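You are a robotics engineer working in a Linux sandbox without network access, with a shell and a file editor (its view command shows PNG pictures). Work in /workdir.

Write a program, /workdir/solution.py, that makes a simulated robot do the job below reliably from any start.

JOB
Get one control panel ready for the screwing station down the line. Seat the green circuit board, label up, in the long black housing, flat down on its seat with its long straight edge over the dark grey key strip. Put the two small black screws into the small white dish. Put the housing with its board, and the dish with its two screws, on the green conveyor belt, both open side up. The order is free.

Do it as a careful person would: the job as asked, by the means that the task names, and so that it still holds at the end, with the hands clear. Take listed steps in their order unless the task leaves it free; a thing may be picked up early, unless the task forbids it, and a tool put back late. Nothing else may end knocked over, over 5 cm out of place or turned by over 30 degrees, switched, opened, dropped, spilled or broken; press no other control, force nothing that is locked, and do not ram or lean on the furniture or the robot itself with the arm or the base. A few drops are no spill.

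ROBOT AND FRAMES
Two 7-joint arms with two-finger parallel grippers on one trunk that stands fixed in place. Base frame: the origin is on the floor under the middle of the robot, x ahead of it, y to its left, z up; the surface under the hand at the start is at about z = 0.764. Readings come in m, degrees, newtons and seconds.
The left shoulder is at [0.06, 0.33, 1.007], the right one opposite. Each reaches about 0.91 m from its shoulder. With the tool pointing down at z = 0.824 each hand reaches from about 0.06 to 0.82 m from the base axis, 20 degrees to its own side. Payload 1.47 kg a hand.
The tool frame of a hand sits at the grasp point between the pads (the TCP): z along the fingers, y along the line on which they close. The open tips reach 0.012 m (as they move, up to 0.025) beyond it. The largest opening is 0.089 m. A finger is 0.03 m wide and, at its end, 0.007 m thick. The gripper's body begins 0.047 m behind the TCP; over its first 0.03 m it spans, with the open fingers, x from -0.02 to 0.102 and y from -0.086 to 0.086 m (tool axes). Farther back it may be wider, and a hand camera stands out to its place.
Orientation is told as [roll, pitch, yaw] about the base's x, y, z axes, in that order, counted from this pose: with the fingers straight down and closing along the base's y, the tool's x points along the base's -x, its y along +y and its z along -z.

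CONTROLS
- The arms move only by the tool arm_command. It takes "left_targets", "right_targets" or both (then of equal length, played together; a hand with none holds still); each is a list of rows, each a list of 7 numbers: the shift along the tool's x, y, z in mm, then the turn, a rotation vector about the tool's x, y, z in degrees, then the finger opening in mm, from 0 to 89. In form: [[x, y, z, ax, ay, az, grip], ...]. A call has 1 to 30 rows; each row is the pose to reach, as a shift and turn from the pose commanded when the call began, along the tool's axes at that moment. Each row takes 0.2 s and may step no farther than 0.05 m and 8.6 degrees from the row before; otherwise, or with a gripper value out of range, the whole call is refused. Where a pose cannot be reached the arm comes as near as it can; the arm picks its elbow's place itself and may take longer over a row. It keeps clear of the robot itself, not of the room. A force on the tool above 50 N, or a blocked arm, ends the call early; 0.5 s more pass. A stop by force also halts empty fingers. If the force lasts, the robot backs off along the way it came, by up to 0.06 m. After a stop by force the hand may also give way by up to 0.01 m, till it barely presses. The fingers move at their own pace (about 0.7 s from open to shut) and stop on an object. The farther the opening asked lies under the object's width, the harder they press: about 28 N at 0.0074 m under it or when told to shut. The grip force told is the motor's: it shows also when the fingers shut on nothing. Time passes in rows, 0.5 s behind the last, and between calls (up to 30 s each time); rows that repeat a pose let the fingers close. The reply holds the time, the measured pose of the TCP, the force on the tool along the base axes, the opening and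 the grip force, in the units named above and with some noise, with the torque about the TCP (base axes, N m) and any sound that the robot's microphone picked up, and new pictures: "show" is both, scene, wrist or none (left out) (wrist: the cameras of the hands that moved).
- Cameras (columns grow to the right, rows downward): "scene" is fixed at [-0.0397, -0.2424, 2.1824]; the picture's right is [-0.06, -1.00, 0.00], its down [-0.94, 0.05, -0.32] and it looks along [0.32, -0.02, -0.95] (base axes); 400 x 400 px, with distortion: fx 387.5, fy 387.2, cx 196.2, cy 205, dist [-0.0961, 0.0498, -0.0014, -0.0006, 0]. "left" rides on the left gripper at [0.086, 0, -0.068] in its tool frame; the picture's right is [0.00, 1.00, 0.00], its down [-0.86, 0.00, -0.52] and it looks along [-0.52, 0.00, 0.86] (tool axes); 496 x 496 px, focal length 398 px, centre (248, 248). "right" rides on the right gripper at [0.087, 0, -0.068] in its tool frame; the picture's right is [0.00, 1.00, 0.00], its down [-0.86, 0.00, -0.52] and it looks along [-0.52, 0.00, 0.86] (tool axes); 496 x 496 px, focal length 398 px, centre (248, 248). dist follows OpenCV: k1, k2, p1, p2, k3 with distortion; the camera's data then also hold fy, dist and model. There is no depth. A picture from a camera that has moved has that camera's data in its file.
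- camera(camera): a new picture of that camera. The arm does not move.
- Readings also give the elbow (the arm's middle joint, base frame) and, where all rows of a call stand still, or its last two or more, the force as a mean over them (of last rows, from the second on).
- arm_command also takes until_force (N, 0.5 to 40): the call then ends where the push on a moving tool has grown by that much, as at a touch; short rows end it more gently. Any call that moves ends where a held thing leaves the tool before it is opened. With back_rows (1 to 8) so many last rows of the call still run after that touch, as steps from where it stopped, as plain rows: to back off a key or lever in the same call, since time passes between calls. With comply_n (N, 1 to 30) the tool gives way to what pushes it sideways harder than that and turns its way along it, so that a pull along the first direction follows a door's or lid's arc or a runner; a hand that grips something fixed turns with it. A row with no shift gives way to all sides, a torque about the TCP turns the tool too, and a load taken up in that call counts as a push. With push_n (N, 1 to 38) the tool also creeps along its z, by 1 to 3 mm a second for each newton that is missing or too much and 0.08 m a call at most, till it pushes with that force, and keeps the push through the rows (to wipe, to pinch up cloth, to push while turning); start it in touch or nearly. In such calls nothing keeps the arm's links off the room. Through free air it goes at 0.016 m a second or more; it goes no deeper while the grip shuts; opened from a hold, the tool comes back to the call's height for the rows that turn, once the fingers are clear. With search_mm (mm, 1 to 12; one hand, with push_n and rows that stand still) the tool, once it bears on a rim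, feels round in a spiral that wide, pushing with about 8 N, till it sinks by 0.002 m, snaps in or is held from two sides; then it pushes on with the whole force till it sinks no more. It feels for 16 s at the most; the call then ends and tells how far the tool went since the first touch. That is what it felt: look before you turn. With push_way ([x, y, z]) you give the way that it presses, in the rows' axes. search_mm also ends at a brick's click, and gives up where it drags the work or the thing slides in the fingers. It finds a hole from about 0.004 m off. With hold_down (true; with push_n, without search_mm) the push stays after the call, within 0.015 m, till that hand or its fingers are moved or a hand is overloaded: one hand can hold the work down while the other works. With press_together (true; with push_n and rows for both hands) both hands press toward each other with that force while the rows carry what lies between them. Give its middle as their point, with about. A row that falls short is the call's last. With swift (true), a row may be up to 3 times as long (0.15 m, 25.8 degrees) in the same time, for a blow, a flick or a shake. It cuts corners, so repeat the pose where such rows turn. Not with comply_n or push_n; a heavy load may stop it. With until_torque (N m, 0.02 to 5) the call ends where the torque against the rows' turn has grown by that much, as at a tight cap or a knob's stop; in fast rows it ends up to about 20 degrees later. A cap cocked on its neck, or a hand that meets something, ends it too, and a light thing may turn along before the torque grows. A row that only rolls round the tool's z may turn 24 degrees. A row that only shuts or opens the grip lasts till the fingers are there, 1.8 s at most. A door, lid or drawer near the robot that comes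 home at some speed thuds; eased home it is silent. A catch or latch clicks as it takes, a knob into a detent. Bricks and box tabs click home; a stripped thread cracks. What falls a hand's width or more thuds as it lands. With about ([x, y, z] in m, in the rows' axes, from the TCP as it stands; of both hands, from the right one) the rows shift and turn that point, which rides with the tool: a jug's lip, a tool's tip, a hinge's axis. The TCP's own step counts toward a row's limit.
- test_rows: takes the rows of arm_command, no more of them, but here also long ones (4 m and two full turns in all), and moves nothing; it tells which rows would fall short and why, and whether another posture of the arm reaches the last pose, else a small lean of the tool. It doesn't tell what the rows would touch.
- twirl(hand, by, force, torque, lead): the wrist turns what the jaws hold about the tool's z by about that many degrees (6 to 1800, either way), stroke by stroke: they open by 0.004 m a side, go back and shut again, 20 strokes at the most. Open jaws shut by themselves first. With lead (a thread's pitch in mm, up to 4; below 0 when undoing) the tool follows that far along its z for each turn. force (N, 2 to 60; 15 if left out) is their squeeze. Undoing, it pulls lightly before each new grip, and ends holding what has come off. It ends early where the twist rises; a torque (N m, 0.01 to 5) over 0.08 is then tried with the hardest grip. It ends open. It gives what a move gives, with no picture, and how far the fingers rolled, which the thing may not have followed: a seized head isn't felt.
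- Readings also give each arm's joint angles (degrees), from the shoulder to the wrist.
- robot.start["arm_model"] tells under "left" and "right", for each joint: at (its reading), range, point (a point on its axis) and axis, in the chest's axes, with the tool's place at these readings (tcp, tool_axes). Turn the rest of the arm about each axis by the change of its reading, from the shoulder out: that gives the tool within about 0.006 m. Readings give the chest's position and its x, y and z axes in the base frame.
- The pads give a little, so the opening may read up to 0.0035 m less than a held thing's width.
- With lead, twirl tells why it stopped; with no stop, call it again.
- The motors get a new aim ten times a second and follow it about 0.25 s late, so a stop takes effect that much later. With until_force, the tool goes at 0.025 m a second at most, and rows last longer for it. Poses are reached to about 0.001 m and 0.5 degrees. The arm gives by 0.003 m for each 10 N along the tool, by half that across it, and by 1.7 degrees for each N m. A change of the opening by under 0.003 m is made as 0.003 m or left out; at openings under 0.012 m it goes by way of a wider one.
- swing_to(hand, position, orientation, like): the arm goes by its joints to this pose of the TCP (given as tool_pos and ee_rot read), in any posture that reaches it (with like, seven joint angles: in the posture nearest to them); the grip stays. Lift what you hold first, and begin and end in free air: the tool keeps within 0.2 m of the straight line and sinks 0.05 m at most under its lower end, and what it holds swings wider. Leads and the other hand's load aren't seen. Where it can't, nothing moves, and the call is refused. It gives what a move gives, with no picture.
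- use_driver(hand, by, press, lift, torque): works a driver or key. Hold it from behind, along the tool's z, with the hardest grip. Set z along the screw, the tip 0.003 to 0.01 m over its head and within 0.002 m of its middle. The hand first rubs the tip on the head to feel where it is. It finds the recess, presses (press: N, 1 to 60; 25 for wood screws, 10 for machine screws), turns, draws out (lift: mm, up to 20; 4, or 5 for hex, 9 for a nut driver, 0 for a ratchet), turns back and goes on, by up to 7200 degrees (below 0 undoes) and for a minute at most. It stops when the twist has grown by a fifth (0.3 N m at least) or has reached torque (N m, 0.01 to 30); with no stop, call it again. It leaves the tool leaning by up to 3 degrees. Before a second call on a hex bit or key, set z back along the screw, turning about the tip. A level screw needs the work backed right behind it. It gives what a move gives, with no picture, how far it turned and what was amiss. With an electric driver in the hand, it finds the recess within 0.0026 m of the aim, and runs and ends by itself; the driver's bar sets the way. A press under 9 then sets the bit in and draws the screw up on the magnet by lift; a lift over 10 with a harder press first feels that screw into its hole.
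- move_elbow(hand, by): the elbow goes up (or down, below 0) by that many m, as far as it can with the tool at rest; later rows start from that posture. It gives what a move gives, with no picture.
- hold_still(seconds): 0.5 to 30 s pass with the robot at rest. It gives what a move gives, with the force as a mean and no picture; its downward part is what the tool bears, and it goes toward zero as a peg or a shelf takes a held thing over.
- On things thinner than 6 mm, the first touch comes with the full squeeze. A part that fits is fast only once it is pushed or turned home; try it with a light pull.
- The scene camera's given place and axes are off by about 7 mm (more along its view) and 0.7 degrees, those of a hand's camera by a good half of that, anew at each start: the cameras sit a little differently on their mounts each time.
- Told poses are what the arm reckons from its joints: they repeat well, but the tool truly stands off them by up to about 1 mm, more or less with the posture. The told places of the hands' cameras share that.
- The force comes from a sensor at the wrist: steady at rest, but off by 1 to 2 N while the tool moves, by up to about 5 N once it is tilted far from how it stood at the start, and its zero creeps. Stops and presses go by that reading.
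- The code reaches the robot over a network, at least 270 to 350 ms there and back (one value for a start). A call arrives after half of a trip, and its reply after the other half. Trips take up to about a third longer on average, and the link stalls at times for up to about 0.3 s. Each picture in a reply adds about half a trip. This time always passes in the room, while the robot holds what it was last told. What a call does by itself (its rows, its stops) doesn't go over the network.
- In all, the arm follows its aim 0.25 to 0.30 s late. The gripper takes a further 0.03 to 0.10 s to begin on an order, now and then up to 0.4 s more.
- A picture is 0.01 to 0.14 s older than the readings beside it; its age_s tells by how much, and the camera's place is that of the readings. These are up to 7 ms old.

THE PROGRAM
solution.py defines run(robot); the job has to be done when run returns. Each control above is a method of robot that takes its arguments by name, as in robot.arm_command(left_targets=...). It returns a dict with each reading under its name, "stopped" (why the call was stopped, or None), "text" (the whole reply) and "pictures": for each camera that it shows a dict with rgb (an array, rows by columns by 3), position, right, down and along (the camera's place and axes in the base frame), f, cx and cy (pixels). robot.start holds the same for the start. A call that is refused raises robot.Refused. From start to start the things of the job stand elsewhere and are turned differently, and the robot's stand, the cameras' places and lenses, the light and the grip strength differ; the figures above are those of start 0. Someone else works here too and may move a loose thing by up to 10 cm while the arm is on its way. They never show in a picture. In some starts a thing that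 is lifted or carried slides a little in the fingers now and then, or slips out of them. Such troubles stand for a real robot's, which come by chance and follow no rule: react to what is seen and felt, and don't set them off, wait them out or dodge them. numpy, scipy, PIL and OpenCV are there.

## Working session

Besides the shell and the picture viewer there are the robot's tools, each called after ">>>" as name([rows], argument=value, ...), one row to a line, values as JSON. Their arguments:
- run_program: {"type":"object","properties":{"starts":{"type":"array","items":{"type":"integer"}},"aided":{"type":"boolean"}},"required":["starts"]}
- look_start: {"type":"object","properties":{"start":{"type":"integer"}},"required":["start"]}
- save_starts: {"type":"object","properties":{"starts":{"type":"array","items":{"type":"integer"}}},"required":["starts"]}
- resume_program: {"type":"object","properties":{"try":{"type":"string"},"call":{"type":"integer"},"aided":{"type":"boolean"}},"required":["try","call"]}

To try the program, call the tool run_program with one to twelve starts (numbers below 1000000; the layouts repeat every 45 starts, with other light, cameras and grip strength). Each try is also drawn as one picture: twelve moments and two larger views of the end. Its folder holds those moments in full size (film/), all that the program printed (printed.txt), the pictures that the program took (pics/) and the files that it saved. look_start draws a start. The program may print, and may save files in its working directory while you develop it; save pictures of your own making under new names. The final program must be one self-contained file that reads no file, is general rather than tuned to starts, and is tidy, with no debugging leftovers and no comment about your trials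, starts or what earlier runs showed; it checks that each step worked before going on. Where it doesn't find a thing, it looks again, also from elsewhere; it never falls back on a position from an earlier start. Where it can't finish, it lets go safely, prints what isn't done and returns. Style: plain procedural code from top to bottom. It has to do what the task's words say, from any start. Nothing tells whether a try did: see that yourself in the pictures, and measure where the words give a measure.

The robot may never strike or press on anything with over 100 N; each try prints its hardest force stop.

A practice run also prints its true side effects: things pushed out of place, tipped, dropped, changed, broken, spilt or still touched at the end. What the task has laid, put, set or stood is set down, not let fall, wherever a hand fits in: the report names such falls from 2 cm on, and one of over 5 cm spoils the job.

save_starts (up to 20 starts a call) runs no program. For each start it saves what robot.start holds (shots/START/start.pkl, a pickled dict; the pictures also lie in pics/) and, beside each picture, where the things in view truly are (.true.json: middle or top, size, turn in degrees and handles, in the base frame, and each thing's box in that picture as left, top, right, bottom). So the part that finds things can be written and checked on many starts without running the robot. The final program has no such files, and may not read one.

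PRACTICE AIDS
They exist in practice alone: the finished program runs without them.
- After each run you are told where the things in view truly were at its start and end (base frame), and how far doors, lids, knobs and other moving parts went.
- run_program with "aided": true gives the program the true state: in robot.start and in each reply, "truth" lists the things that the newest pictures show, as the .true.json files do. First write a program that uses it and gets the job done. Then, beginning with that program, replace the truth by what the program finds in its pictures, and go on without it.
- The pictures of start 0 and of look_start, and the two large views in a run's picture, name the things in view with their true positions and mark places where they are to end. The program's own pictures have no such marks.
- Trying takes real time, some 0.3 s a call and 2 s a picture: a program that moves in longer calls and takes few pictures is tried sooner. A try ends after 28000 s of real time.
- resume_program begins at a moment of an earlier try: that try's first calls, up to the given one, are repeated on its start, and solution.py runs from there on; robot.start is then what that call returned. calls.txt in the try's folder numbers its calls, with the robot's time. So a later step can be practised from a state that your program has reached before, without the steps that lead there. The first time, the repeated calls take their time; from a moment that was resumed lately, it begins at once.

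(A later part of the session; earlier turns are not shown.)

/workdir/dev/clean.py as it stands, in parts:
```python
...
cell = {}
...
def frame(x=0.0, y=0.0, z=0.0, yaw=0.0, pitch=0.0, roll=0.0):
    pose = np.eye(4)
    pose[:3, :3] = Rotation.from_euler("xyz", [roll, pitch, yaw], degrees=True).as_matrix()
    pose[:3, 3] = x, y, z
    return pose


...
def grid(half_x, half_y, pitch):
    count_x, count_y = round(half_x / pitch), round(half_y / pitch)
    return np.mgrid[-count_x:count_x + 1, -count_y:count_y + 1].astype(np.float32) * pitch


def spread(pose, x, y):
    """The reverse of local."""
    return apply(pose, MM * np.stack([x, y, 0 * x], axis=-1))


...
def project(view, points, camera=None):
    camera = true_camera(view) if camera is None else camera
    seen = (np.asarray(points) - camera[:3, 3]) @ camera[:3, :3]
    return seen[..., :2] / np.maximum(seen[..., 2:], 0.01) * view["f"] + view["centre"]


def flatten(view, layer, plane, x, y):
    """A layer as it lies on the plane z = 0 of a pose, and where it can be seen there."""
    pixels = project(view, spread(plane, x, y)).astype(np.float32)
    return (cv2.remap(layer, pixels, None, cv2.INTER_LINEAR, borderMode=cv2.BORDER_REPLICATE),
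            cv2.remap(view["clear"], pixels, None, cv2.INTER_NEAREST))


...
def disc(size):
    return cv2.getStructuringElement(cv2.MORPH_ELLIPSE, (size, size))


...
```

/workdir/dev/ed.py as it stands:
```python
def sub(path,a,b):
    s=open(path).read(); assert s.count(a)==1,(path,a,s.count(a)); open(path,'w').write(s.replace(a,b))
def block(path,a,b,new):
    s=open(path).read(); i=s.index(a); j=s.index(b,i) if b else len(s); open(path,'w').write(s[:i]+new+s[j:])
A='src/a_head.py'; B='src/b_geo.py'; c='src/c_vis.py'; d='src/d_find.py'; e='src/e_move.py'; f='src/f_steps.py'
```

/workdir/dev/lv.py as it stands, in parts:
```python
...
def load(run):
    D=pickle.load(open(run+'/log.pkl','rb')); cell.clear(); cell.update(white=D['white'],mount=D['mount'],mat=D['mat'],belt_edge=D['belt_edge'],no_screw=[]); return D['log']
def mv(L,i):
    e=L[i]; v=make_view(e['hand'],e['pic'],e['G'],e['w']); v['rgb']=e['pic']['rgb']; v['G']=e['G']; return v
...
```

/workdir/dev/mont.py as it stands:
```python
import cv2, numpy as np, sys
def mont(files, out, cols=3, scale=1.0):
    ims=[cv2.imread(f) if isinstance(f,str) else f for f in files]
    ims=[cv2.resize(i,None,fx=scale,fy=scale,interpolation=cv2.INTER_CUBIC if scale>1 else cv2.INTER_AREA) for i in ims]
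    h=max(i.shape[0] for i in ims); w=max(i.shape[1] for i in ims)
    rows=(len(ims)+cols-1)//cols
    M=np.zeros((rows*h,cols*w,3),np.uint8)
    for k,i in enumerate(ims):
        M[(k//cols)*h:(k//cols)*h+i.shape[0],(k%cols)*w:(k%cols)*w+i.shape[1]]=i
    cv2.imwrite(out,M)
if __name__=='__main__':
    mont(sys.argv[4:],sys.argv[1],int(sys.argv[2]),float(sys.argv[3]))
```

```bash
cd /workdir && cat src/e_move.py src/f_steps.py
```

```text
# ---------------------------------------------------------------- moving the hands

def hand_pose(hand):
    roll, pitch, yaw = cell["reply"][hand + "_ee_rot"]
    return frame(*cell["reply"][hand + "_tool_pos"], yaw, pitch, roll) @ frame(yaw=180)


def width(hand):
    return cell["reply"][hand + "_width"] / MM


def bearing(hand, pose):
    x, y = pose[:2, 3] - SHOULDER[hand]
    return np.degrees(np.arctan2(y, x))


def radius(hand, pose):
    return np.linalg.norm(pose[:2, 3] - SHOULDER[hand])


def wrist_turn(hand, pose):
    """About how far the right wrist, or the left one the other way, is turned in a pose."""
    return wrap(bearing(hand, pose) - heading(pose))


def command(hand, poses, **options):
    """Sends a hand through up to 30 poses and returns why it was stopped, if it was."""
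    here = hand_pose(hand)
    rows = [np.r_[step_between(here, pose) * TOOL_SIGNS, cell["opening"][hand]].tolist() for pose in poses]
    cell["reply"] = cell["robot"].arm_command(**{hand + "_targets": rows}, **options)
    return cell["reply"]["stopped"]


def grip(hand, opening):
    cell["opening"][hand] = opening
    command(hand, [hand_pose(hand)] * 2)


def line(start, end, stride):
    step = step_between(start, end)
    count = int(np.ceil(max(np.linalg.norm(step[:3]) / stride, np.linalg.norm(step[3:]) / 6, 1)))
    return [start @ shifted(step * k / count) for k in range(1, count + 1)]


def move(hand, *goals, stride=25):
    poses = [pose for start, end in zip([hand_pose(hand), *goals], goals) for pose in line(start, end, stride)]
    for first in range(0, len(poses), 28):
        stopped = command(hand, poses[first:first + 28])
        if stopped:
            raise Setback(f"the {hand} hand was {stopped}")
    off = step_between(hand_pose(hand), goals[-1])
    if np.linalg.norm(off[:3]) > 8 or np.linalg.norm(off[3:]) > 4:
        raise Setback(f"the {hand} hand fell short of its goal")


def lower(hand, goal, beyond):
    """Lowers a hand to a touch, slowly near the goal; returns how far above it (mm) it ends."""
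    for _ in range(2):
        here = hand_pose(hand)
        near = raised(goal, np.clip(here[2, 3] - goal[2, 3], -beyond, 0.004))
        poses = line(here, near, 5) + line(near, raised(goal, -beyond), max(1.5, beyond / MM / 10))
        stopped = command(hand, poses[:30], until_force=4)
        height = (hand_pose(hand)[2, 3] - goal[2, 3]) / MM
        if not stopped or height < 1.5:
            break
    return height


def fly(hand, goal, opening=89):
    """Takes an empty hand to a pose by way of a safe height, with the elbow up."""
    here = hand_pose(hand)
    if here[2, 3] < SAFE_Z - 0.01:
        move(hand, raised(here, SAFE_Z - here[2, 3]))
    if opening != cell["opening"][hand]:
        grip(hand, opening)
    above = raised(goal, max(SAFE_Z - goal[2, 3], 0))
    if goal[2, 3] < SAFE_Z:
        above[:2, 3] += (SHOULDER[hand] - goal[:2, 3]) * max(1 - REACH / radius(hand, goal), 0)
    side = 1 if hand == "right" else -1
    posture = np.array([side * bearing(hand, goal), 0, 0, 120, 0, 60,
                        side * np.clip(wrist_turn(hand, goal), -160, 160)])
    angles = Rotation.from_matrix((above @ frame(yaw=180))[:3, :3]).as_euler("xyz", degrees=True)
    cell["reply"] = cell["robot"].swing_to(hand=hand, position=above[:3, 3].tolist(),
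                                           orientation=angles.tolist(), like=posture.tolist())
    if cell["reply"]["stopped"]:
        raise Setback(f"the {hand} hand was {cell['reply']['stopped']}")
    if goal[2, 3] < SAFE_Z:
        move(hand, goal)


def park(hand):
    if gap(hand_pose(hand), frame(*PARK[hand])) > 0.01:
        fly(hand, frame(*PARK[hand]))


def look(hand):
    command(hand, [hand_pose(hand)], show="wrist")
    return make_view(hand, cell["reply"]["pictures"][hand], hand_pose(hand), width(hand))


def look_at(hand, target, distance, turn=0, tilt=0):
    """A picture of a place from above; near the shoulder and far from it the view has to slant."""
    tilt = max(tilt, min(200 * (0.47 - radius(hand, target)), CAMERA_SLANT))
    tilt = min(tilt, 200 * (0.76 - radius(hand, target)))
    sight = frame(*target[:3, 3], bearing(hand, target) + turn, tilt) @ frame(z=distance)
    fly(hand, sight @ frame(pitch=-CAMERA_SLANT) @ frame(*-CAMERA_AT))
    return look(hand)


def look_around(hand, target):
    return [look_at(hand, target, 0.25, turn, tilt) for turn, tilt in ((0, 0), (-75, 20), (75, 20))]


def holds(hand):
    return hand in cell["held"] and width(hand) > cell["opening"][hand] + 1.5


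def take(hand, name, part, opening, least, most):
    """Shuts the fingers on a part of a known width."""
    before = cell["opening"][hand]
    grip(hand, opening)
    if not least < width(hand) < most:
        grip(hand, before)
        raise Setback(f"the fingers did not get hold of the {name}")
    here = hand_pose(hand)
    cell["held"][hand] = {"name": name, "release": before, "from": here, "way": [],
                          "part": np.linalg.inv(here) @ part}


def carry(hand, goal):
    """Moves a held part's middle on a straight line, turning it the way that the wrist has room for."""
    held, here = cell["held"][hand], hand_pose(hand)
    held["way"].append(here)
    wrist = cell["reply"][hand + "_joint angles"][6] * (1 if hand == "right" else -1)
    wrist += bearing(hand, goal) - bearing(hand, here)
    turn = min(wrap(heading(goal) - heading(here)) + np.array([0, -360, 360]), key=lambda by: abs(wrist - by))
    start, end = ((pose @ held["part"])[:3, 3] for pose in (here, goal))
    shares = np.linspace(0, 1, int(abs(turn) // 35) + 2)[1:-1]
    move(hand, *[frame(*(start + share * (end - start)), share * turn) @ frame(*-start) @ here for share in shares],
         goal)
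    if not holds(hand):
        raise Setback(f"the {held['name']} slipped out of the fingers")


def transport(hand, goal):
    """Carries a part, by way of the lane where it goes onto the belt or leaves it."""
    start, end = ((pose @ cell["held"][hand]["part"])[:3, 3] for pose in (hand_pose(hand), goal))
    edge = cell["belt_edge"]
    if (start[1] < edge) != (end[1] < edge):
        for y in (start[1], end[1]):
            carry(hand, frame(lane() - end[0], (y if y < edge else max(y, edge + 0.22)) - end[1]) @ goal)
    carry(hand, goal)


def release(hand, opening=None):
    """Opens the fingers and draws them straight back."""
    held = cell["held"].pop(hand)
    grip(hand, held["release"] if opening is None else opening)
    move(hand, hand_pose(hand) @ frame(z=0.04), stride=12)


def put_back(hand):
    """After a setback: sets down what the hand still holds, where it was taken if that works."""
    held = cell["held"][hand]
    if holds(hand):
        try:
            for pose in held["way"][:0:-1]:
                carry(hand, pose)
        except (Setback, cell["robot"].Refused) as trouble:
            print("On the way back:", trouble)
    part = hand_pose(hand) @ held["part"]
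    cell["last"][held["name"]] = upright(part, ground(part))
    if holds(hand):
        lower(hand, raised(hand_pose(hand), held["from"][2, 3] - hand_pose(hand)[2, 3]), 0.02)
        release(hand)
    else:
        grip(hand, cell["held"].pop(hand)["release"])


# ---------------------------------------------------------------- looking the work over

def survey(number):
    """Looks over the mat and the belt, from other places in each round."""
    shift_x, shift_y = [(0, 0), (0.03, -0.03), (-0.03, 0.03), (0.03, 0.03), (-0.03, -0.03)][number % 5]

    def overview(x, y):
        place = frame(x + shift_x, y + shift_y, MAT_Z)
        return look_at("right", place, 0.38, turn=-bearing("right", place))

    middle, half = frame(0.46, -0.31, MAT_Z), (380, 650)
    views = [overview(0.55, y) for y in (0.11, -0.11, -0.33)]
    if "mat" not in cell:
        cell["mat"] = find_mat(views, middle, half)
    views.append(overview(lane() - 0.06, -0.68))
    if "belt_edge" not in cell:
        cell["belt_edge"] = find_belt_edge(views[-1])
    board = spot_board(views, middle, half, 2)
    housing = None if board is None else spot_housing(views, board, (150, 150), 2)
    if housing is None or gap(housing, board) > 0.02:
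        housing = spot_housing(views, middle, half, 2)
    scene = dict(cell["scene"], views=views, board=board, housing=None, seated=False)
    for near in (housing, cell["last"].get("housing")):
        if near is not None and scene["housing"] is None:
            attempt(inspect_panel, scene, near)
    if "right" not in cell["mount"]:
        raise Setback("the housing is not in sight")
    scene["dish"] = spot_dish(views)
    scene["screws"] = loose_screws(views, scene)
    return scene


def calibrate(views, near, measure, marks, agree_needed):
    """Fits the way in which a camera sits on its mount to views of a part that lies flat."""
    hand = views[0]["hand"]
    seen = [(view, measure([view], near)) for view in views]
    seen = [(view, pose) for view, pose in seen if pose is not None]
    if len(seen) < 2:
        raise Setback(f"the {hand} camera has too few clear views")
    # Each view shows the part off its true place by the camera's shift on its mount.
    terms = np.vstack([np.c_[-view["camera"][:3, :3], np.eye(3, 2)] for view, _ in seen])
    places = np.concatenate([pose[:3, 3] - (0, 0, ground(pose)) for _, pose in seen])
    *shift, x, y = np.linalg.lstsq(terms, places, rcond=None)[0]
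    cell["mount"][hand] = frame(*shift)
    pose = frame(x, y, ground(seen[0][1]), heading(seen[0][1]))
    _, agree = fit_part(views, pose, marks, (5, 5, 0.3, 0.05, 0.05, 2), (5, 3, 2), (5, 5, 8, 0.4, 0.4, 0.4))
    if agree < agree_needed:
        del cell["mount"][hand]
        raise Setback(f"the views of the {hand} camera do not agree")


def inspect_panel(scene, near):
    """Measures the housing closely, and the board if it lies in or on it."""
    views = look_around("right", raised(near, 0.015))
    if "right" not in cell["mount"]:
        calibrate(views, near, measure_housing, HOUSING_MARKS, 25)
    board = measure_board(views, near @ frame(*(MM * SEAT_AT)))
    hints = [cell["last"].get("housing"), None if board is None else board @ frame(*(-MM * SEAT_AT))]
    housing = measure_housing(views, near, [hint for hint in hints if hint is not None])
    if housing is None:
        raise Setback("the housing does not show clearly")
    scene["housing"] = cell["last"]["housing"] = housing
    scene["seated"] = board is not None and is_seated(views, board, housing)
    if board is not None:
        scene["board"] = board


def inspect_dish(scene):
    """Measures the dish closely and counts its screws; returns the view from above."""
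    for near in (scene["dish"], cell["last"].get("dish")):
        for _ in range(3):
            if near is None:
                break
            by_rail = abs(near[1, 3] - cell["belt_edge"] - 0.02) < 0.09
            views = look_around("right", near) if by_rail else [look_at("right", near, 0.27)]
            dish = measure_dish(views, near)
            if dish is not None and gap(dish, near) < 0.03:
                scene["dish"] = cell["last"]["dish"] = dish
                scene["in_dish"] = screws_in(dish, views[0])
                return views[0]
            near = dish
    raise Setback("the dish does not show clearly")


def finger_room(room_at, grasp, opening):
    """How much room (mm) the open fingers have at a grasp."""
    x, y = grid(15, 5, 2.5)
    return min(room_at(spread(grasp, x, side * (y + opening / 2 + 5))).min() for side in (-1, 1))


# ---------------------------------------------------------------- the panel

def pick_board(hand, board):
    """Lifts the board by its connector; returns its pose in the hand."""
    for _ in range(3):
        fly(hand, board @ frame(*(MM * CONNECTOR_GRIP)) @ frame(z=0.07), 22)
        seen = measure_board([look(hand)], board)
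        if seen is None:
            raise Setback("the board is not where it was")
        off, board = step_between(board, seen), seen
        if np.linalg.norm(off[:3]) < 15 and np.linalg.norm(off[3:]) < 15:
            break
    if lean(board) < 2 and board[2, 3] < ground(board) + 0.004:
        board = upright(board, ground(board))
    grasp = board @ frame(*(MM * CONNECTOR_GRIP))
    move(hand, grasp @ frame(z=0.025))
    move(hand, grasp @ frame(z=0.012))
    if lower(hand, grasp, 0.003) > 3.5:
        raise Setback("the fingers did not get down beside the connector")
    move(hand, hand_pose(hand) @ frame(z=0.001))
    take(hand, "board", board, 0, 4.5, 10)
    held = np.linalg.inv(hand_pose(hand)) @ board
    carry(hand, raised(upright(board, ground(board)), CARRY + max(board[2, 3] - ground(board) - 0.03, 0))
          @ np.linalg.inv(held))
    return board_in_hand(hand, look(hand), held)


def board_in_hand(hand, view, held):
    here = hand_pose(hand)
    board, agree = fit_part([view], here @ held, BOARD_MARKS, (5, 2, 5, 4, 8, 3), (6, 3, 1.5))
    if agree < 20:
        board = measure_board([view], here @ held)
    if board is None:
        raise Setback("the board does not show in the fingers")
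    return np.linalg.inv(here) @ board


def free_place(scene, part, half, grip_at):
    """A bare place on the mat where both hands reach a part of this half size (mm)."""
    room_at = room_map(scene["views"], frame(*cell["mat"].mean(axis=0)), (200, 440), scene["dish"],
                       lambda points: box(*local(part, points), *half) < 10)
    x, y = grid(*half, 4)
    low, high = cell["mat"]
    best, spot = 8.0, None
    for at_x in np.arange(low[0] + 0.09, high[0] - 0.05, 0.015):
        for at_y in np.arange(low[1] + 0.09, high[1] - 0.09, 0.015):
            for turn in range(-90, 91, 30):
                place = frame(at_x, at_y, MAT_Z, heading(part) + turn)
                grasp = place @ frame(*(MM * grip_at))
                if all(radius(hand, grasp) < REACH - 0.04 and abs(wrist_turn(hand, grasp)) < 155 for hand in SHOULDER):
                    worth = min(room_at(spread(place, x, y)).min(), 35) - 10 * gap(place, part) - abs(turn) / 60
                    if worth > best:
                        best, spot = worth, place
    if spot is None:
        raise Setback("there is no free place within reach of both hands")
    return spot


def hand_over(goal):
    """The left hand lays down what it holds and makes way for the right one."""
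    carry("left", raised(goal, CARRY))
    lower("left", goal, 0.01)
    release("left")
    park("left")


def bring_board_nearer(scene):
    board = scene["board"]
    spot = free_place(scene, board, (28, 72), CONNECTOR_GRIP)
    park("right")
    if "left" not in cell["mount"]:
        calibrate(look_around("left", board), board, measure_board, BOARD_MARKS, 100)
    hand_over(spot @ np.linalg.inv(pick_board("left", board)))
    scene["board"] = spot


def seat_board(scene):
    if radius("right", scene["board"] @ frame(*(MM * CONNECTOR_GRIP))) > REACH:
        bring_board_nearer(scene)
    held, housing = pick_board("right", scene["board"]), scene["housing"]
    for nudge_x, nudge_y in ((0, 0), (-0.8, 0.6), (-0.8, -0.6), (0, 1.2)):
        seat = frame(*(MM * (SEAT_AT + (nudge_x, nudge_y, 0))))
        # Held a little to the side, the board leaves the key strip in sight.
        transport("right", housing @ seat @ frame(-0.012, 0, 0.029) @ np.linalg.inv(held))
        view = look("right")
        held = board_in_hand("right", view, held)
        housing, agree = fit_part([without_green(view)], housing, HOUSING_MARKS, (3, 3, 0.5, 0.1, 0.1, 1), (4, 2))
        if agree < 6:
            raise Setback("the housing is not where it was")
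        goal = housing @ seat @ np.linalg.inv(held)
        move("right", raised(goal, 0.026))
        move("right", raised(goal, 0.021))
        move("right", raised(goal, 0.016))
        height = lower("right", goal, 0.004)
        view = look("right")
        held = board_in_hand("right", view, held)
        if height < 2 and is_seated([view], hand_pose("right") @ held, housing, slack=1.5):
            release("right")
            inspect_panel(scene, housing)
            if not scene["seated"]:
                raise Setback("the board does not lie flat on its seat")
            return
        move("right", raised(hand_pose("right"), 0.026), stride=10)
    raise Setback("the board does not go down on its seat")


def set_on_belt(part, place):
    held = np.linalg.inv(part) @ hand_pose("right")
    carry("right", upright(part, max(part[2, 3] + 0.03, MAT_Z + CARRY)) @ held)
    transport("right", upright(place, MAT_Z + CARRY) @ held)
    if lower("right", place @ held, 0.025) > 20:
        raise Setback("something is in the way on the belt")
    release("right")


def place_on_belt(part, grasp, asides, depth, other):
    """The first of the places beside the lane that keeps clear of the other part."""
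    turn = min((0, 180), key=lambda yaw: abs(wrap(yaw + heading(grasp) - heading(part) + 20))
               + abs(wrap(yaw - heading(part))))
    poses = [frame(lane() + aside, cell["belt_edge"] - depth, BELT_Z, turn) for aside in asides]
    if other is None or not on_belt(other):
        return poses[0]
    return max(poses, key=lambda pose: min(abs(pose[0, 3] - other[0, 3]), 0.11))


def check_panel(board):
    seen, agree = fit_part([look("right")], board, SEATED_MARKS, (4, 4, 1, 1, 1, 3), (5, 2))
    if agree < 10 or gap(seen, board) > 0.005:
        raise Setback("the housing is not where it was")


def press_board(scene):
    """Presses down the higher end of a board that has got stuck just over its seat."""
    board = scene["board"]
    end = max((board @ frame(0.009, y, MM * (BOARD_TOP + finger_length(0))) for y in (-0.066, 0.066)),
              key=lambda pose: pose[2, 3])
    goal = min((end @ frame(yaw=turn) for turn in (0, 180)), key=lambda pose: abs(wrist_turn("right", pose)))
    fly("right", raised(goal, 0.05), 0)
    check_panel(board)
    move("right", raised(goal, 0.02))
    if lower("right", goal, 0.004) < 4:
        # The arm gives by 3 mm for each 10 N.
        command("right", [raised(hand_pose("right"), -MM * depth) for depth in (3, 6, 8, *[10] * 24, 6, 3, 0)])
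    move("right", raised(goal, 0.04), stride=12)
    inspect_panel(scene, scene["housing"])


def ship_housing(scene):
    housing = scene["housing"]
    view = look_at("right", housing, 0.27)
    room_at = room_map([view], housing, (150, 150), scene["dish"],
                       lambda points: housing_edge(*local(housing, points)) < 4)
    grasp = max((housing @ frame(0, MM * along, 0.024, turn) for along in range(-24, 25, 8) for turn in (-90, 90)),
                key=lambda pose: min(finger_room(room_at, pose, 82), 5) - 100 * gap(pose, housing)
                - abs(wrist_turn("right", pose) - 20) / 100)
    fly("right", grasp @ frame(z=0.06), 82)
    check_panel(scene["board"])
    move("right", grasp @ frame(z=0.035))
    height = lower("right", grasp, 0)
    if height > 13:
        raise Setback("the fingers did not get down beside the housing")
    if height > 2:
        move("right", hand_pose("right") @ frame(z=0.004))
    check_panel(scene["board"])
    take("right", "housing", housing, 50, 65, 74)
    place = place_on_belt(housing, grasp, (-0.13, -0.20, 0), 0.18, scene["dish"])
    set_on_belt(housing, place)
    scene["housing"] = cell["last"]["housing"] = place


def do_panel(scene):
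    if scene["housing"] is None:
        raise Setback("the housing is not in sight")
    if scene["board"] is None:
        raise Setback("the board is not in sight")
    for _ in range(2):
        if not scene["seated"] and (off_seat(scene["board"], scene["housing"]) < (3, 3, 3, 5, 5, 1.5)).all():
            press_board(scene)
    if not scene["seated"]:
        seat_board(scene)
    housing, dish = scene["housing"], scene["dish"]
    blocks_lane = housing[0, 3] > lane() - 0.09 and not (dish is not None and on_belt(dish, dish_edge))
    if not on_belt(housing, housing_edge) or lean(housing) > 3 or blocks_lane:
        ship_housing(scene)


# ---------------------------------------------------------------- the screws

def nearest_screw(view, near, dish, within):
    screws = [screw for screw, _ in spot_screws(view, near, within + 20)
              if gap(screw, near) < MM * within and not covers(dish, dish_edge, screw, 0)]
    return min(screws, key=lambda screw: gap(screw, near), default=None)


def screw_grasp(hand, view, screw, dish):
    """A grasp across the screw, or as near to that as the things around it allow."""
    room_at = room_map([view], screw, (80, 80), dish, lambda points: np.hypot(*local(screw, points)) < 8)
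    grasps = [screw @ frame(yaw=turn) @ frame(MM * along, 0, MM * finger_length(18))
              for along in (0, -4, 4, -8, 8, -11, 11, -13, 13) for turn in range(0, 360, 10)]
    return max(grasps, key=lambda grasp: (
        np.interp(finger_room(room_at, grasp, 18), [-20, 1, 3, 10], [-100, 0, 3, 5]) - (gap(grasp, screw) / 0.007) ** 2
        - abs(wrap(2 * (heading(grasp) - heading(screw)))) / 50 - max(abs(wrist_turn(hand, grasp)) - 90, 0) / 10))


def pick_screw(hand, screw, grasp, dish):
    fly(hand, raised(grasp, 0.05), 18)
    view, calibrated = look(hand), hand in cell["mount"]
    again = nearest_screw(view, screw, dish, 6 if calibrated else 12)
    # In this slanting view a screw may hide behind the dish or merge with something dark.
    if again is None and bare([view], screw, *grid(8, 8, 1)).all() and not covers(dish, dish_edge, screw, 25):
        raise Setback("a screw is not where it was")
    if again is not None and calibrated:
        grasp = frame(*(again[:3, 3] - screw[:3, 3])) @ grasp
    move(hand, raised(grasp, 0.03))
    if lower(hand, grasp, 0.005) > 3:
        raise Setback("the fingers did not get down beside the screw")
    move(hand, raised(hand_pose(hand), -0.001))
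    take(hand, "screw", screw, 0, 1.8, 12)
    carry(hand, raised(grasp, CARRY))


def bring_screw_nearer(scene, view, screw):
    grasp = screw_grasp("left", view, screw, scene["dish"])
    spot = free_place(scene, upright(grasp, MAT_Z), (20, 20), np.zeros(3))
    park("right")
    pick_screw("left", screw, grasp, scene["dish"])
    hand_over(raised(spot, grasp[2, 3] - MAT_Z))
    return spot


def check_dish(dish):
    """Makes sure that the dish is still there; returns it as the hand now sees it."""
    seen, agree = fit_part([look("right")], dish, DISH_MARKS, (5, 5, 0.5, 0.1, 0.1, 3), (6, 3, 1.5))
    if agree < 14 or gap(seen, dish) > 0.012:
        raise Setback("the dish is not where it was")
    return seen


def drop_pose(dish, inside):
    """Where the fingers go in the dish: along it, at the end away from the screws in it."""
    end = max((dish @ frame(0, side * 0.015, DISH_FLOOR + MM * finger_length(12)) for side in (-1, 1)),
              key=lambda pose: min([gap(pose, screw) for screw in inside] + [1]))
    return min((end @ frame(yaw=turn) for turn in (-90, 90)), key=lambda pose: abs(wrist_turn("right", pose)))


def put_screw_in_dish(scene):
    dish = scene["dish"]
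    goal = drop_pose(dish, scene["in_dish"])
    # From a step back the camera sees the whole dish beyond the fingers.
    transport("right", goal @ frame(-0.025, 0, CARRY - DISH_FLOOR))
    goal = check_dish(dish) @ np.linalg.inv(dish) @ goal
    carry("right", raised(goal, 0.025))
    if lower("right", goal, 0.004) > 8:
        raise Setback("the fingers did not get down into the dish")
    move("right", raised(hand_pose("right"), 0.0015))
    release("right", 13)
    count = len(scene["in_dish"])
    inspect_dish(scene)
    if len(scene["in_dish"]) <= count:
        raise Setback("the screw is not in the dish")


def fetch_screw(scene, place):
    """Puts the screw at a place into the dish, if a closer look shows one there."""
    view = look_at("right", place, 0.27)
    screw = nearest_screw(view, place, scene["dish"], 20)
    if screw is None:
        return
    if radius("right", screw) > REACH > radius("left", screw):
        fetch_screw(scene, bring_screw_nearer(scene, view, screw))
    else:
        pick_screw("right", screw, screw_grasp("right", view, screw, scene["dish"]), scene["dish"])
        put_screw_in_dish(scene)


def fill_dish(scene):
    inspect_dish(scene)
    if lean(scene["dish"]) > 4:
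        ship_dish(scene)
        inspect_dish(scene)
    for place in scene["screws"]:
        if len(scene["in_dish"]) < 2:
            fetch_screw(scene, place)
    if len(scene["in_dish"]) < 2:
        raise Setback("a screw is not in sight")


def ship_dish(scene):
    view = inspect_dish(scene)
    dish = scene["dish"]
    if on_belt(dish, dish_edge) and lean(dish) <= 4:
        return
    room_at = room_map([view], dish, (100, 100), None, lambda points: dish_edge(*local(dish, points)) < 4)
    grasp = max((dish @ frame(0, MM * along, 0.0235, turn) for along in range(-15, 16, 5) for turn in (-90, 90)),
                key=lambda pose: min(finger_room(room_at, pose, 72), 8) - 200 * gap(pose, dish)
                - abs(wrist_turn("right", pose)) / 100)
    fly("right", grasp @ frame(z=0.06), 72)
    seen = check_dish(dish)
    grasp = seen @ np.linalg.inv(dish) @ grasp
    move("right", grasp @ frame(z=0.025))
    height = lower("right", grasp, 0)
    if height > 10:
        raise Setback("the fingers did not get down beside the dish")
    if height > 2:
        move("right", hand_pose("right") @ frame(z=0.002))
    take("right", "dish", seen, 45, 55, 64)
    place = place_on_belt(seen, grasp, (0, -0.13, 0.10), 0.11, scene["housing"])
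    set_on_belt(seen, place)
    scene["dish"] = cell["last"]["dish"] = place


# ---------------------------------------------------------------- the whole job

def still_to_do(scene):
    housing, dish = scene.get("housing"), scene.get("dish")
    checks = {"the board is not seated in the housing": scene.get("seated"),
              "the housing is not on the belt":
                  housing is not None and on_belt(housing, housing_edge) and lean(housing) <= 3,
              "the two screws are not in the dish": len(scene.get("in_dish", [])) >= 2,
              "the dish is not on the belt": dish is not None and on_belt(dish, dish_edge) and lean(dish) <= 4}
    return [words for words, done in checks.items() if not done]


def work(number):
    """One round: a survey, whatever is left to do, and a close look at the result."""
    park("right")
    park("left")
    scene = cell["scene"] = survey(number)
    for task in (do_panel, fill_dish, ship_dish):
        # A task that keeps failing is passed over once, as the next one may clear its way.
        cell["turns"][task] += 1
        if cell["turns"][task] % PATIENCE:
            task(scene)
    inspect_dish(scene)
    if scene["housing"] is not None:
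        inspect_panel(scene, scene["housing"])
    if still_to_do(scene):
        raise Setback("; ".join(still_to_do(scene)))


def attempt(step, *arguments):
    """Runs a step and tells whether it worked."""
    try:
        step(*arguments)
    except (Setback, cell["robot"].Refused) as trouble:
        print("Setback:", trouble)
        return False
    return True


def run(robot):
    cell.clear()
    cell.update(robot=robot, reply=robot.start, opening={"left": 89, "right": 89}, held={},
                white={}, mount={}, scene={}, last={}, turns=Counter())
    for number in range(ROUNDS):
        if attempt(work, number):
            break
        for hand in list(cell["held"]):
            attempt(put_back, hand)
    for hand in SHOULDER:
        attempt(park, hand)
    undone = still_to_do(cell["scene"])
    print("Not done: " + "; ".join(undone) if undone else "The panel and its screws are on the belt.")
```

```bash
cd /workdir && cat dev/t17.py; echo ------; cat dev/lv.py; echo -----; cat dev/dbg.py; echo ----; cat /tmp/e8.py; echo; echo -----; sed -n '/^def spot_screws/,/^def screws_in/p' dev/old.py; ls runs
```

```text
exec(open('dev/lv.py').read().split("if __name__")[0])
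import re,os
from multiprocessing import Pool
OLD={}; exec(open('dev/old.py').read(),OLD)
def one(r):
    try: L=load(r)
    except Exception: return []
    if not L or L[0]['t']>30 or not L[0]['truth'] or cell['belt_edge'] is None: return []
    OLD['cell'].update(cell); out=[]
    def part(i,n,yaw=90):
        t=tr(L,i,n); return frame(*t[0]['centre'][:2],.76,t[0]['yaw']+yaw) if t else None
    sc={k:next((p for p in (part(i,n) for i in range(4)) if p is not None),None) for k,n in (('dish','screw dish'),('board','circuit board'),('housing','panel housing'))}
    V=[mv(L,i) for i in range(4)]; T=[np.array(t['centre']) for i in range(7) for t in tr(L,i,'small black screw')]
    def tag(ss): return [('T' if any(np.linalg.norm(s[:2,3]-t[:2])<.008 for t in T) else 'F(%.0f,%.0f)'%tuple(s[:2,3]*1000)) for s in ss]
    a,b=tag(OLD['loose_screws'](V,sc)),tag(loose_screws(V,sc))
    if sorted(a)!=['T','T'] or sorted(b)!=['T','T']: out.append(f'{r[5:]} old {"".join(a)} new {"".join(b)}')
    for i,e in enumerate(L[:60]):
        dd=part(i,'screw dish')
        if dd is None or e['w']<80: continue
        v=mv(L,i); dd=upright(dd,ground(dd))
        if np.linalg.norm(project(v,dd[:3,3])-248)<25 and v['camera'][2,3]<1.06:
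            a,b=len(OLD['screws_in'](dd,v)),len(screws_in(dd,v)); n=sum(gap(frame(*t['centre']),dd)<.04 and t['centre'][2]>.764 for t in tr(L,i,'small black screw'))
            out.append('ok' if a==b==n else f'{r[5:]} pic {i} dish old {a} new {b} true {n}')
    return out
with Pool(os.cpu_count()) as p: R=sum(p.map(one,sorted(glob.glob(sys.argv[1]))),[])
print(R.count('ok'),'dish views agree'); print('\n'.join(x for x in R if x!='ok'))
------
import sys,pickle,glob,time; sys.path.insert(0,'dev')
from mont import mont
exec(open('dev/clean.py').read())
np.set_printoptions(precision=2,suppress=True,linewidth=170)
def load(run):
    D=pickle.load(open(run+'/log.pkl','rb')); cell.clear(); cell.update(white=D['white'],mount=D['mount'],mat=D['mat'],belt_edge=D['belt_edge'],no_screw=[]); return D['log']
def mv(L,i):
    e=L[i]; v=make_view(e['hand'],e['pic'],e['G'],e['w']); v['rgb']=e['pic']['rgb']; v['G']=e['G']; return v
def tr(L,i,name):
    return [t for t in (L[i]['truth'] or []) if t['name']==name and 'centre' in t]
def sh(v): return None if v is None else '<%.1f %.1f %.1f h%.1f l%.1f>'%(*(v[:3,3]*1000),heading(v),lean(v))
def show(L,idx,out='view/a.png',cols=4,sc=.8):
    ims=[]
    for i in idx:
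        im=L[i]['pic']['rgb'][...,::-1].copy(); cv2.putText(im,str(i),(5,22),0,.8,(0,255,255),2); ims.append(im)
    mont(ims,out,cols,sc)
if __name__=='__main__' and len(sys.argv)>2 and sys.argv[0].endswith('lv.py'):
    show(load(sys.argv[1]),eval(sys.argv[2]),sys.argv[5] if len(sys.argv)>5 else 'view/a.png',int(sys.argv[3]),float(sys.argv[4]))
-----


# ======== development wrapper ========
import pickle, time, traceback
np.set_printoptions(precision=2, suppress=True, linewidth=200)
LOG=[]; TXT=[]
def say(*a): TXT.append('%6.1f '%cell['reply'].get('time',0)+' '.join(str(x) for x in a))
def short(v):
    if isinstance(v,np.ndarray) and v.shape==(4,4): return '<%.1f %.1f %.1f h%.1f l%.1f>'%(*(v[:3,3]*1000),heading(v),lean(v))
    if isinstance(v,dict): return '{view}' if 'camera' in v else '{..}'
    if isinstance(v,(list,tuple)): return '['+' '.join(short(x) for x in v[:6])+']' if len(v)<9 else '[..]'
    if isinstance(v,(float,np.floating)): return '%.3g'%v
    if callable(v): return getattr(v,'__name__','f')
    return str(v)
def traced(name,args=True,res=True):
    f=globals()[name]
    def g(*a,**k):
        if not res: say('>>',name,*([short(x) for x in a] if args else []))
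        try: r=f(*a,**k)
        except Exception as e:
            say('!!',name,repr(e)[:300]); raise
        if res: say('  ',name,*([short(x) for x in a] if args else []),'->',short(r))
        return r
    g.__name__=name; g.__wrapped__=f; globals()[name]=g
for n in ('fit_part','spot_board','spot_housing','spot_screws','screws_in','loose_screws','find_belt_edge','find_mat'): traced(n,False)
traced('lower'); traced('spot_dish',False)
for n in ('survey','pick_board','press_board','bring_board_nearer','bring_screw_nearer','seat_board','ship_housing','pick_screw','put_screw_in_dish','ship_dish','fill_dish','put_back','inspect_panel','inspect_dish','carry','release','take'): traced(n,True,False)
_seated=is_seated
def is_seated(v,b,h,slack=1.0):
    r=_seated(v,b,h,slack)
    b2,n=fit_part.__wrapped__(v,b,SEATED_MARKS,(3,3,3,3,3,3),(3,1.5))
    say('   SEAT',step_between(h,b2),n,r)
    return r
_mv=make_view
def make_view(hand,picture,G,w):
    LOG.append(dict(hand=hand,pic=picture,G=G,w=w,truth=cell['reply'].get('truth'),mount=dict(cell['mount']),t=cell['reply']['time']))
    say('   PIC',len(LOG)-1,hand,short(G),'w%.1f'%w,np.round(cell['reply'][hand+'_joint angles']).astype(int))
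    return _mv(hand,picture,G,w)
_cmd=command
def command(hand,poses,**o):
    r=_cmd(hand,poses,**o)
    if r and 'until_force' not in o: say('   STOP',r)
    elif r: say('   touch',str(r)[:60],np.array(cell['reply'][hand+'_wrist_force']))
    if 'sound' in cell['reply'] and cell['reply']['sound']: say('   SOUND',cell['reply']['sound'])
    return r
_grip=grip
def grip(hand,o):
    _grip(hand,o); say('   grip',hand,o,'%.1f'%width(hand),cell['reply'][hand+'_finger_force'])
_run=run
def run(robot):
    try: _run(robot)
    except Exception: print(traceback.format_exc()[-900:])
    print('t',cell['reply'].get('time'),'pics',len(LOG))
    open('trace.txt','w').write('\n'.join(TXT)+'\n')
    pickle.dump(dict(log=LOG,white=cell['white'],mount=cell['mount'],mat=cell.get('mat'),belt_edge=cell.get('belt_edge')),open('log.pkl','wb'))
----
exec(open('dev/ed.py').read())
block(d,'def spot_screws','def covers','''def spot_screws(view, near, half, palest=0.55):
    """Small black blobs on white or green: the pose of each, with x along it, and its area.

    A blob at a larger dark thing counts only if it stands well out from it.
    """
    plane = frame(*near[:2, 3], ground(near) + 0.003)
    x, y = grid(half, half, 0.5)
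    (light, clear), (tint, _), (green, _) = (flatten(view, view[layer], plane, x, y)
                                             for layer in ("light", "tint", "green"))
    light = cv2.blur(light, (3, 3))
    plain = ((light > 0.3) & (tint < 0.2 * light)) | (green > 0.1)
    bulk = cv2.morphologyEx(np.uint8((light < 0.4) & (green < 0.1)), cv2.MORPH_OPEN, disc(21))
    apart = cv2.distanceTransform(1 - bulk, cv2.DIST_L2, 5) / 2
    behind = cv2.morphologyEx(light, cv2.MORPH_CLOSE, disc(29))
    _, labels, stats, centres = cv2.connectedComponentsWithStats(np.uint8((light < 0.65 * behind) & (apart > 1)))
    distance = np.hypot(*grid(14, 14, 0.5))
    screws = []
    for label in np.flatnonzero((stats[:, cv2.CC_STAT_AREA] > 30) & (stats[:, 2:4].max(axis=1) < 50)):
        column, row = np.round(centres[label]).astype(int)
        window = np.s_[max(row - 28, 0):row + 29, max(column - 28, 0):column + 29]
        if light[window].shape != distance.shape:
            continue
        ring = (distance > 8) & (distance < 12) & (apart[window] > 1)
        if ring.mean() < 0.13 or plain[window][ring].mean() < 0.6:
            continue
        shade = light[window] / np.minimum(np.median(light[window][ring]), behind[window] + 0.02)
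        core = np.unravel_index(np.where(labels[window] == label, shade, 9).argmin(), shade.shape)
        black = (shade < min((1 + shade[core]) / 2, 2 * palest - 0.35)) & (apart[window] > 1)
        pieces = cv2.connectedComponents(np.uint8(black))[1]
        blob = pieces == pieces[core]
        area = blob.sum() / 4
        if (shade[core] < palest and 12 < area < 100 and distance[blob].max() < 13
                and apart[window][blob].max() > 5.5 and clear[window][blob].all()):
            points = np.stack([x[window][blob], y[window][blob]], axis=1)
            along = np.linalg.eigh(np.cov(points.T))[1][:, 1]
            pose = plane @ frame(*(MM * points.mean(axis=0)), 0, np.degrees(np.arctan2(along[1], along[0])))
            screws.append((upright(pose, ground(pose)), area))
    return screws


''')
sub(d,'grid(12, 12, 2)).mean() > 0.65)','grid(12, 12, 2)).mean() > 0.5)')
sub(f,'(0, -4, 4, -8, 8, -11, 11)','(0, -4, 4, -8, 8, -11, 11, -13, 13)')

-----
def spot_screws(view, near, half, palest=0.55):
    """Small black blobs alone on white or green: the pose of each, with x along it, and its area."""
    plane = frame(*near[:2, 3], ground(near) + 0.003)
    x, y = grid(half, half, 0.5)
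    (light, clear), (tint, _), (green, _) = (flatten(view, view[layer], plane, x, y)
                                             for layer in ("light", "tint", "green"))
    light = cv2.blur(light, (3, 3))
    plain = ((light > 0.3) & (tint < 0.2 * light)) | (green > 0.1)
    dark = light < 0.65 * cv2.morphologyEx(light, cv2.MORPH_CLOSE, disc(29))
    _, labels, stats, centres = cv2.connectedComponentsWithStats(np.uint8(dark))
    distance = np.hypot(*grid(14, 14, 0.5))
    ring = (distance > 8) & (distance < 12)
    screws = []
    for label in np.flatnonzero((stats[:, cv2.CC_STAT_AREA] > 30) & (stats[:, 2:4].max(axis=1) < 50)):
        column, row = np.round(centres[label]).astype(int)
        window = np.s_[max(row - 28, 0):row + 29, max(column - 28, 0):column + 29]
        if light[window].shape != ring.shape or plain[window][ring].mean() < 0.6:
            continue
        shade = light[window] / np.median(light[window][ring])
        core = np.unravel_index(np.where(labels[window] == label, shade, 9).argmin(), shade.shape)
        pieces = cv2.connectedComponents(np.uint8(shade < min((1 + shade[core]) / 2, 2 * palest - 0.35)))[1]
        blob = pieces == pieces[core]
        area = blob.sum() / 4
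        if shade[core] < palest and 12 < area < 100 and distance[blob].max() < 13 and clear[window][blob].all():
            points = np.stack([x[window][blob], y[window][blob]], axis=1)
            along = np.linalg.eigh(np.cov(points.T))[1][:, 1]
            pose = plane @ frame(*(MM * points.mean(axis=0)), 0, np.degrees(np.arctan2(along[1], along[0])))
            screws.append((upright(pose, ground(pose)), area))
    return screws


def covers(part, edge_of, pose, margin):
    return part is not None and edge_of(*local(part, pose[:3, 3])) < margin


def bare(views, plane, x, y):
    """Where there is nothing but white or green ground."""
    return (mosaic(views, mat_field, plane, x, y) > 0) | (mosaic(views, green_field, plane, x, y) > 0)


def loose_screws(views, scene):
    """What looks like a screw on the mat or the belt."""
    screws = []
    for view in views:
        for screw, _ in spot_screws(view, view["camera"], 240):
            low, high = cell["mat"][:, 0]
            over_table = ((on_belt(screw) or low - 0.01 < screw[0, 3] < high + 0.04)
                          and bare(views, screw, *grid(12, 12, 2)).mean() > 0.65)
            taken = (covers(scene["dish"], dish_edge, screw, 0) or covers(scene["board"], board_edge, screw, 0)
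                     or covers(scene["housing"], housing_edge, screw, -5))
            if over_table and not taken and all(gap(screw, other) > 0.012 for other in screws):
                screws.append(screw)
    return screws


def screws_in(dish, view):
004_start0
005_start0
006_start0
007_start1
007_start13
007_start16
007_start2
007_start22
007_start23
007_start26
007_start3
007_start38
007_start39
007_start44
007_start9
008_start0
009_start2
009_start23
009_start3
009_start9
010_start1
010_start10
010_start2
010_start4
010_start5
010_start6
010_start7
010_start8
011_start11
011_start12
011_start13
011_start14
011_start15
011_start17
012_start11
012_start13
012_start14
012_start15
012_start17
012_start18
013_start16
013_start18
013_start19
013_start20
014_start20
015_start20
016_start20
017_start21
017_start24
017_start25
017_start27
017_start28
017_start29
017_start30
018_start21
019_start27
020_start28
021_start21
022_start21
023_start24
023_start31
023_start32
023_start33
023_start34
023_start35
023_start36
```

```bash
cd /workdir && cat > dev/t18.py <<'E'
exec(open('dev/lv.py').read().split("if __name__")[0])
L=load('runs/023_start34')
print(len(L), cell['mat'], cell['belt_edge'])
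S=frame(0.575,-0.457,0.763)
ims=[]
for i in range(len(L)):
    v=mv(L,i); p=project(v,S[:3,3])
    if (p>20).all() and (p<476).all() and v['clear'][int(p[1]),int(p[0])]:
        x,y=grid(45,45,0.3)
        pix=project(v,spread(S,-x,-y)).astype(np.float32)
        im=cv2.remap(v['rgb'],pix,None,cv2.INTER_LINEAR)[...,::-1].copy()
        cv2.putText(im,'%d %s'%(i,np.round(v['camera'][:3,3]*1000).astype(int)),(5,18),0,.5,(0,255,255),1); ims.append(im)
    if len(ims)==12: break
mont(ims,'view/a.png',4,1.0)
print([ (t['name'],np.round(t['centre'],3),t.get('size'),t.get('yaw')) for t in L[2]['truth'] if 'centre' in t and ('screw' in t['name'] or 'brush' in t['name'])])
E
python dev/t18.py; python dev/lv.py runs/023_start34 '[0,1,2,3]' 2 1.0 view/b.png
```

```text
151 [[ 0.37 -0.46]
 [ 0.69  0.25]] -0.533099987244606
[('small black screw', array([ 0.57, -0.46,  0.77]), [0.006, 0.006, 0.01], 134.0), ('small black screw', array([ 0.57, -0.06,  0.76]), [0.006, 0.006, 0.01], 5.0), ('screw dish', array([ 0.56, -0.3 ,  0.77]), [0.085, 0.06, 0.018], 15.0), ('screwdriver trigger', array([ 0.56, -0.48,  0.8 ]), None, None), ('screwdriver bit', array([ 0.47, -0.48,  0.77]), None, None), ('electric screwdriver', array([ 0.59, -0.48,  0.77]), [0.036, 0.036, 0.228], -90.0)]
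```

View /workdir/view/a.png

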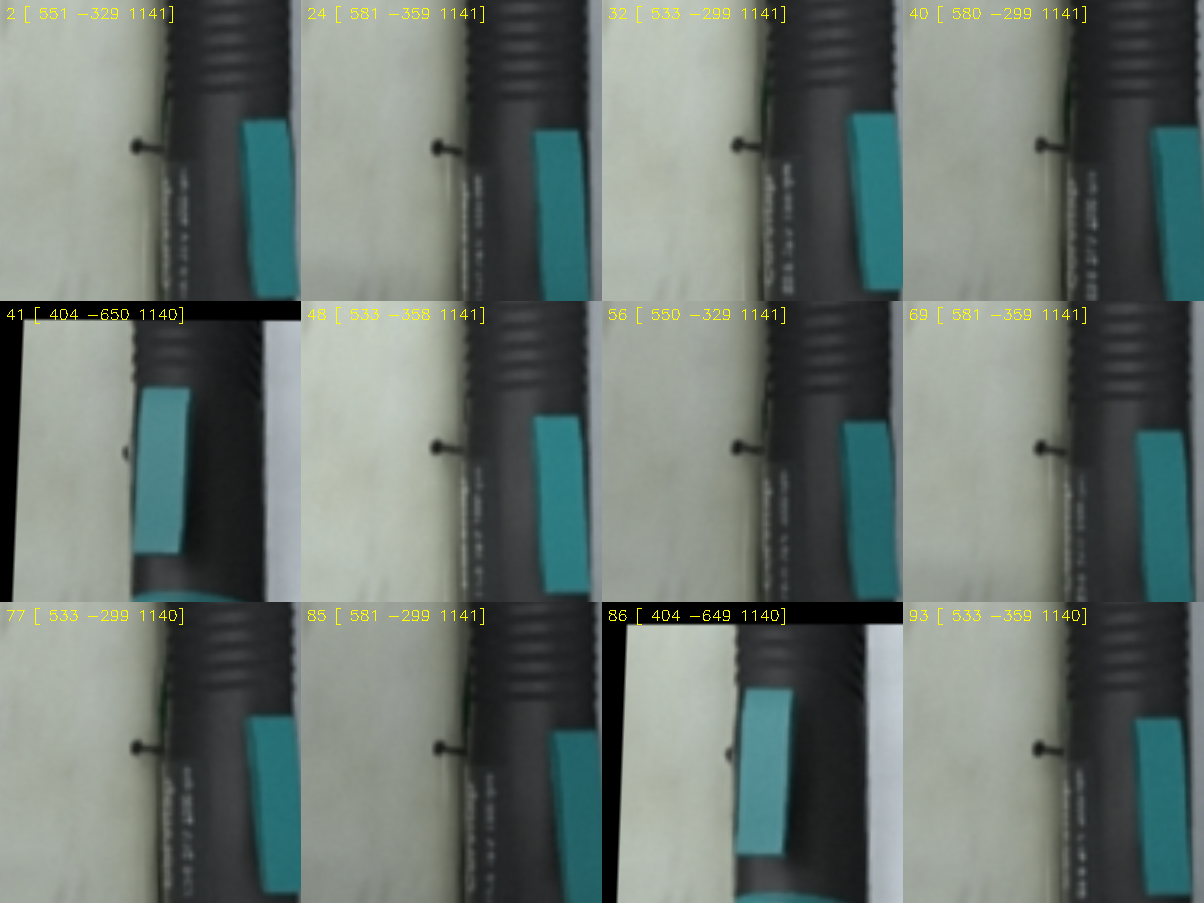

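View /workdir/view/b.png

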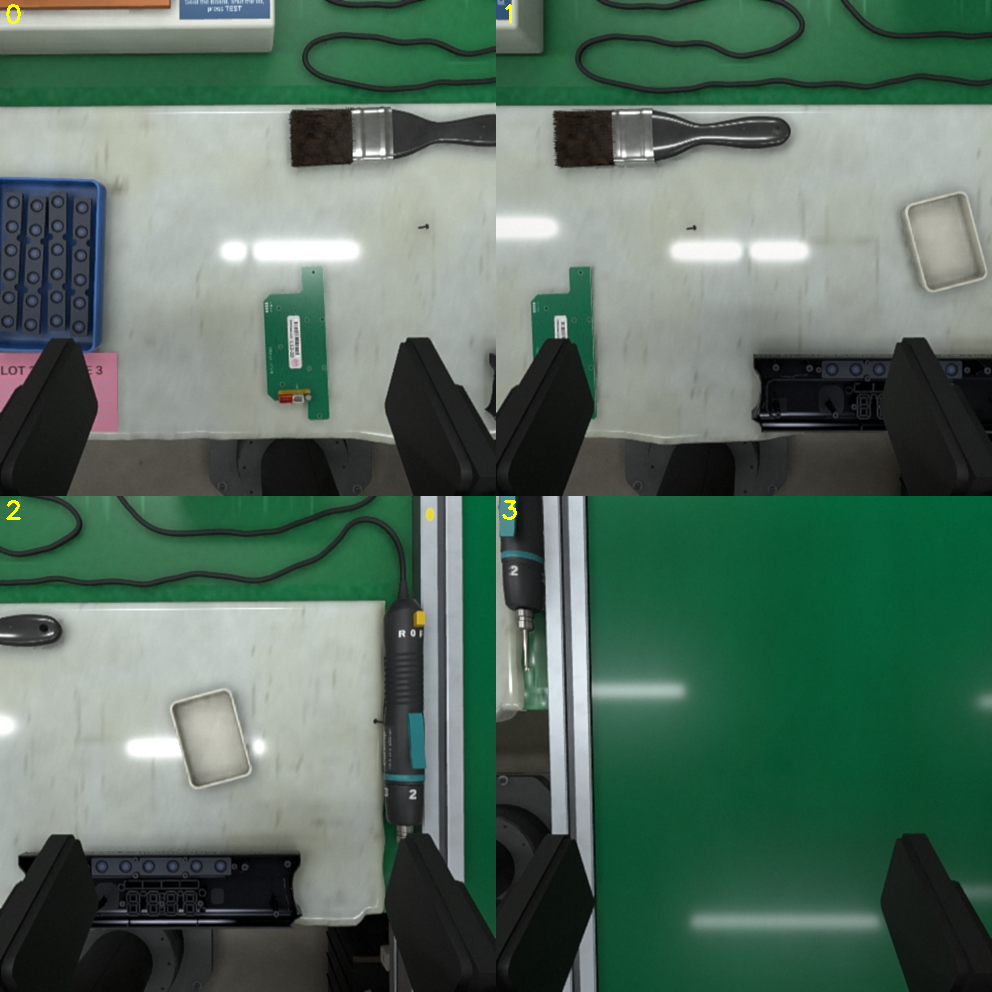

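```bash
cd /workdir && cat > dev/t19.py <<'E'
exec(open('dev/lv.py').read().split("if __name__")[0])
L=load('runs/023_start34')
S=frame(0.575,-0.457,0.763)
ims=[]
for i in (2,24,32,40):
    view=mv(L,i); x,y=grid(30,30,0.5)
    (light, clear), (tint, _), (green, _) = (flatten(view, view[layer], S, x, y) for layer in ("light", "tint", "green"))
    light = cv2.blur(light, (3, 3))
    bulk = cv2.morphologyEx(np.uint8((light < 0.4) & (green < 0.1)), cv2.MORPH_OPEN, disc(21))
    apart = cv2.distanceTransform(1 - bulk, cv2.DIST_L2, 5) / 2
    behind = cv2.morphologyEx(light, cv2.MORPH_CLOSE, disc(29))
    for a in (light,bulk,behind,(light < 0.65 * behind) & (apart > 1)):
        ims.append(cv2.cvtColor(np.uint8(np.clip(a*230.,0,255)),cv2.COLOR_GRAY2BGR))
    if i==2: print(np.round(light[52:72:2,44:84:2]*100).astype(int))
mont(ims,'view/a.png',4,2.0)
E
python dev/t19.py
```

```text
[[26 27 29 35 43 45 48 51 55 61 67 72 77 81 84 87 88 90 91 93]
 [23 24 25 31 38 43 47 51 54 59 65 71 76 81 85 87 88 89 91 93]
 [21 21 23 28 34 40 44 48 53 58 63 67 70 77 84 87 88 90 91 93]
 [20 20 23 28 30 32 35 40 46 50 54 53 48 58 76 87 89 90 92 93]
 [20 20 23 27 28 26 26 29 32 35 37 32 25 36 64 85 89 90 91 93]
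 [20 20 23 29 29 27 28 29 30 30 28 21 17 28 59 84 89 89 91 92]
 [20 20 24 31 34 35 39 43 45 44 39 26 22 35 64 85 89 90 91 93]
 [20 20 24 31 34 38 44 51 56 59 56 44 40 54 76 88 89 90 92 94]
 [20 20 24 31 32 37 45 52 58 64 67 64 65 73 85 89 89 91 93 94]
 [20 20 25 32 32 37 45 53 60 66 71 76 79 83 87 89 90 91 93 94]]
```

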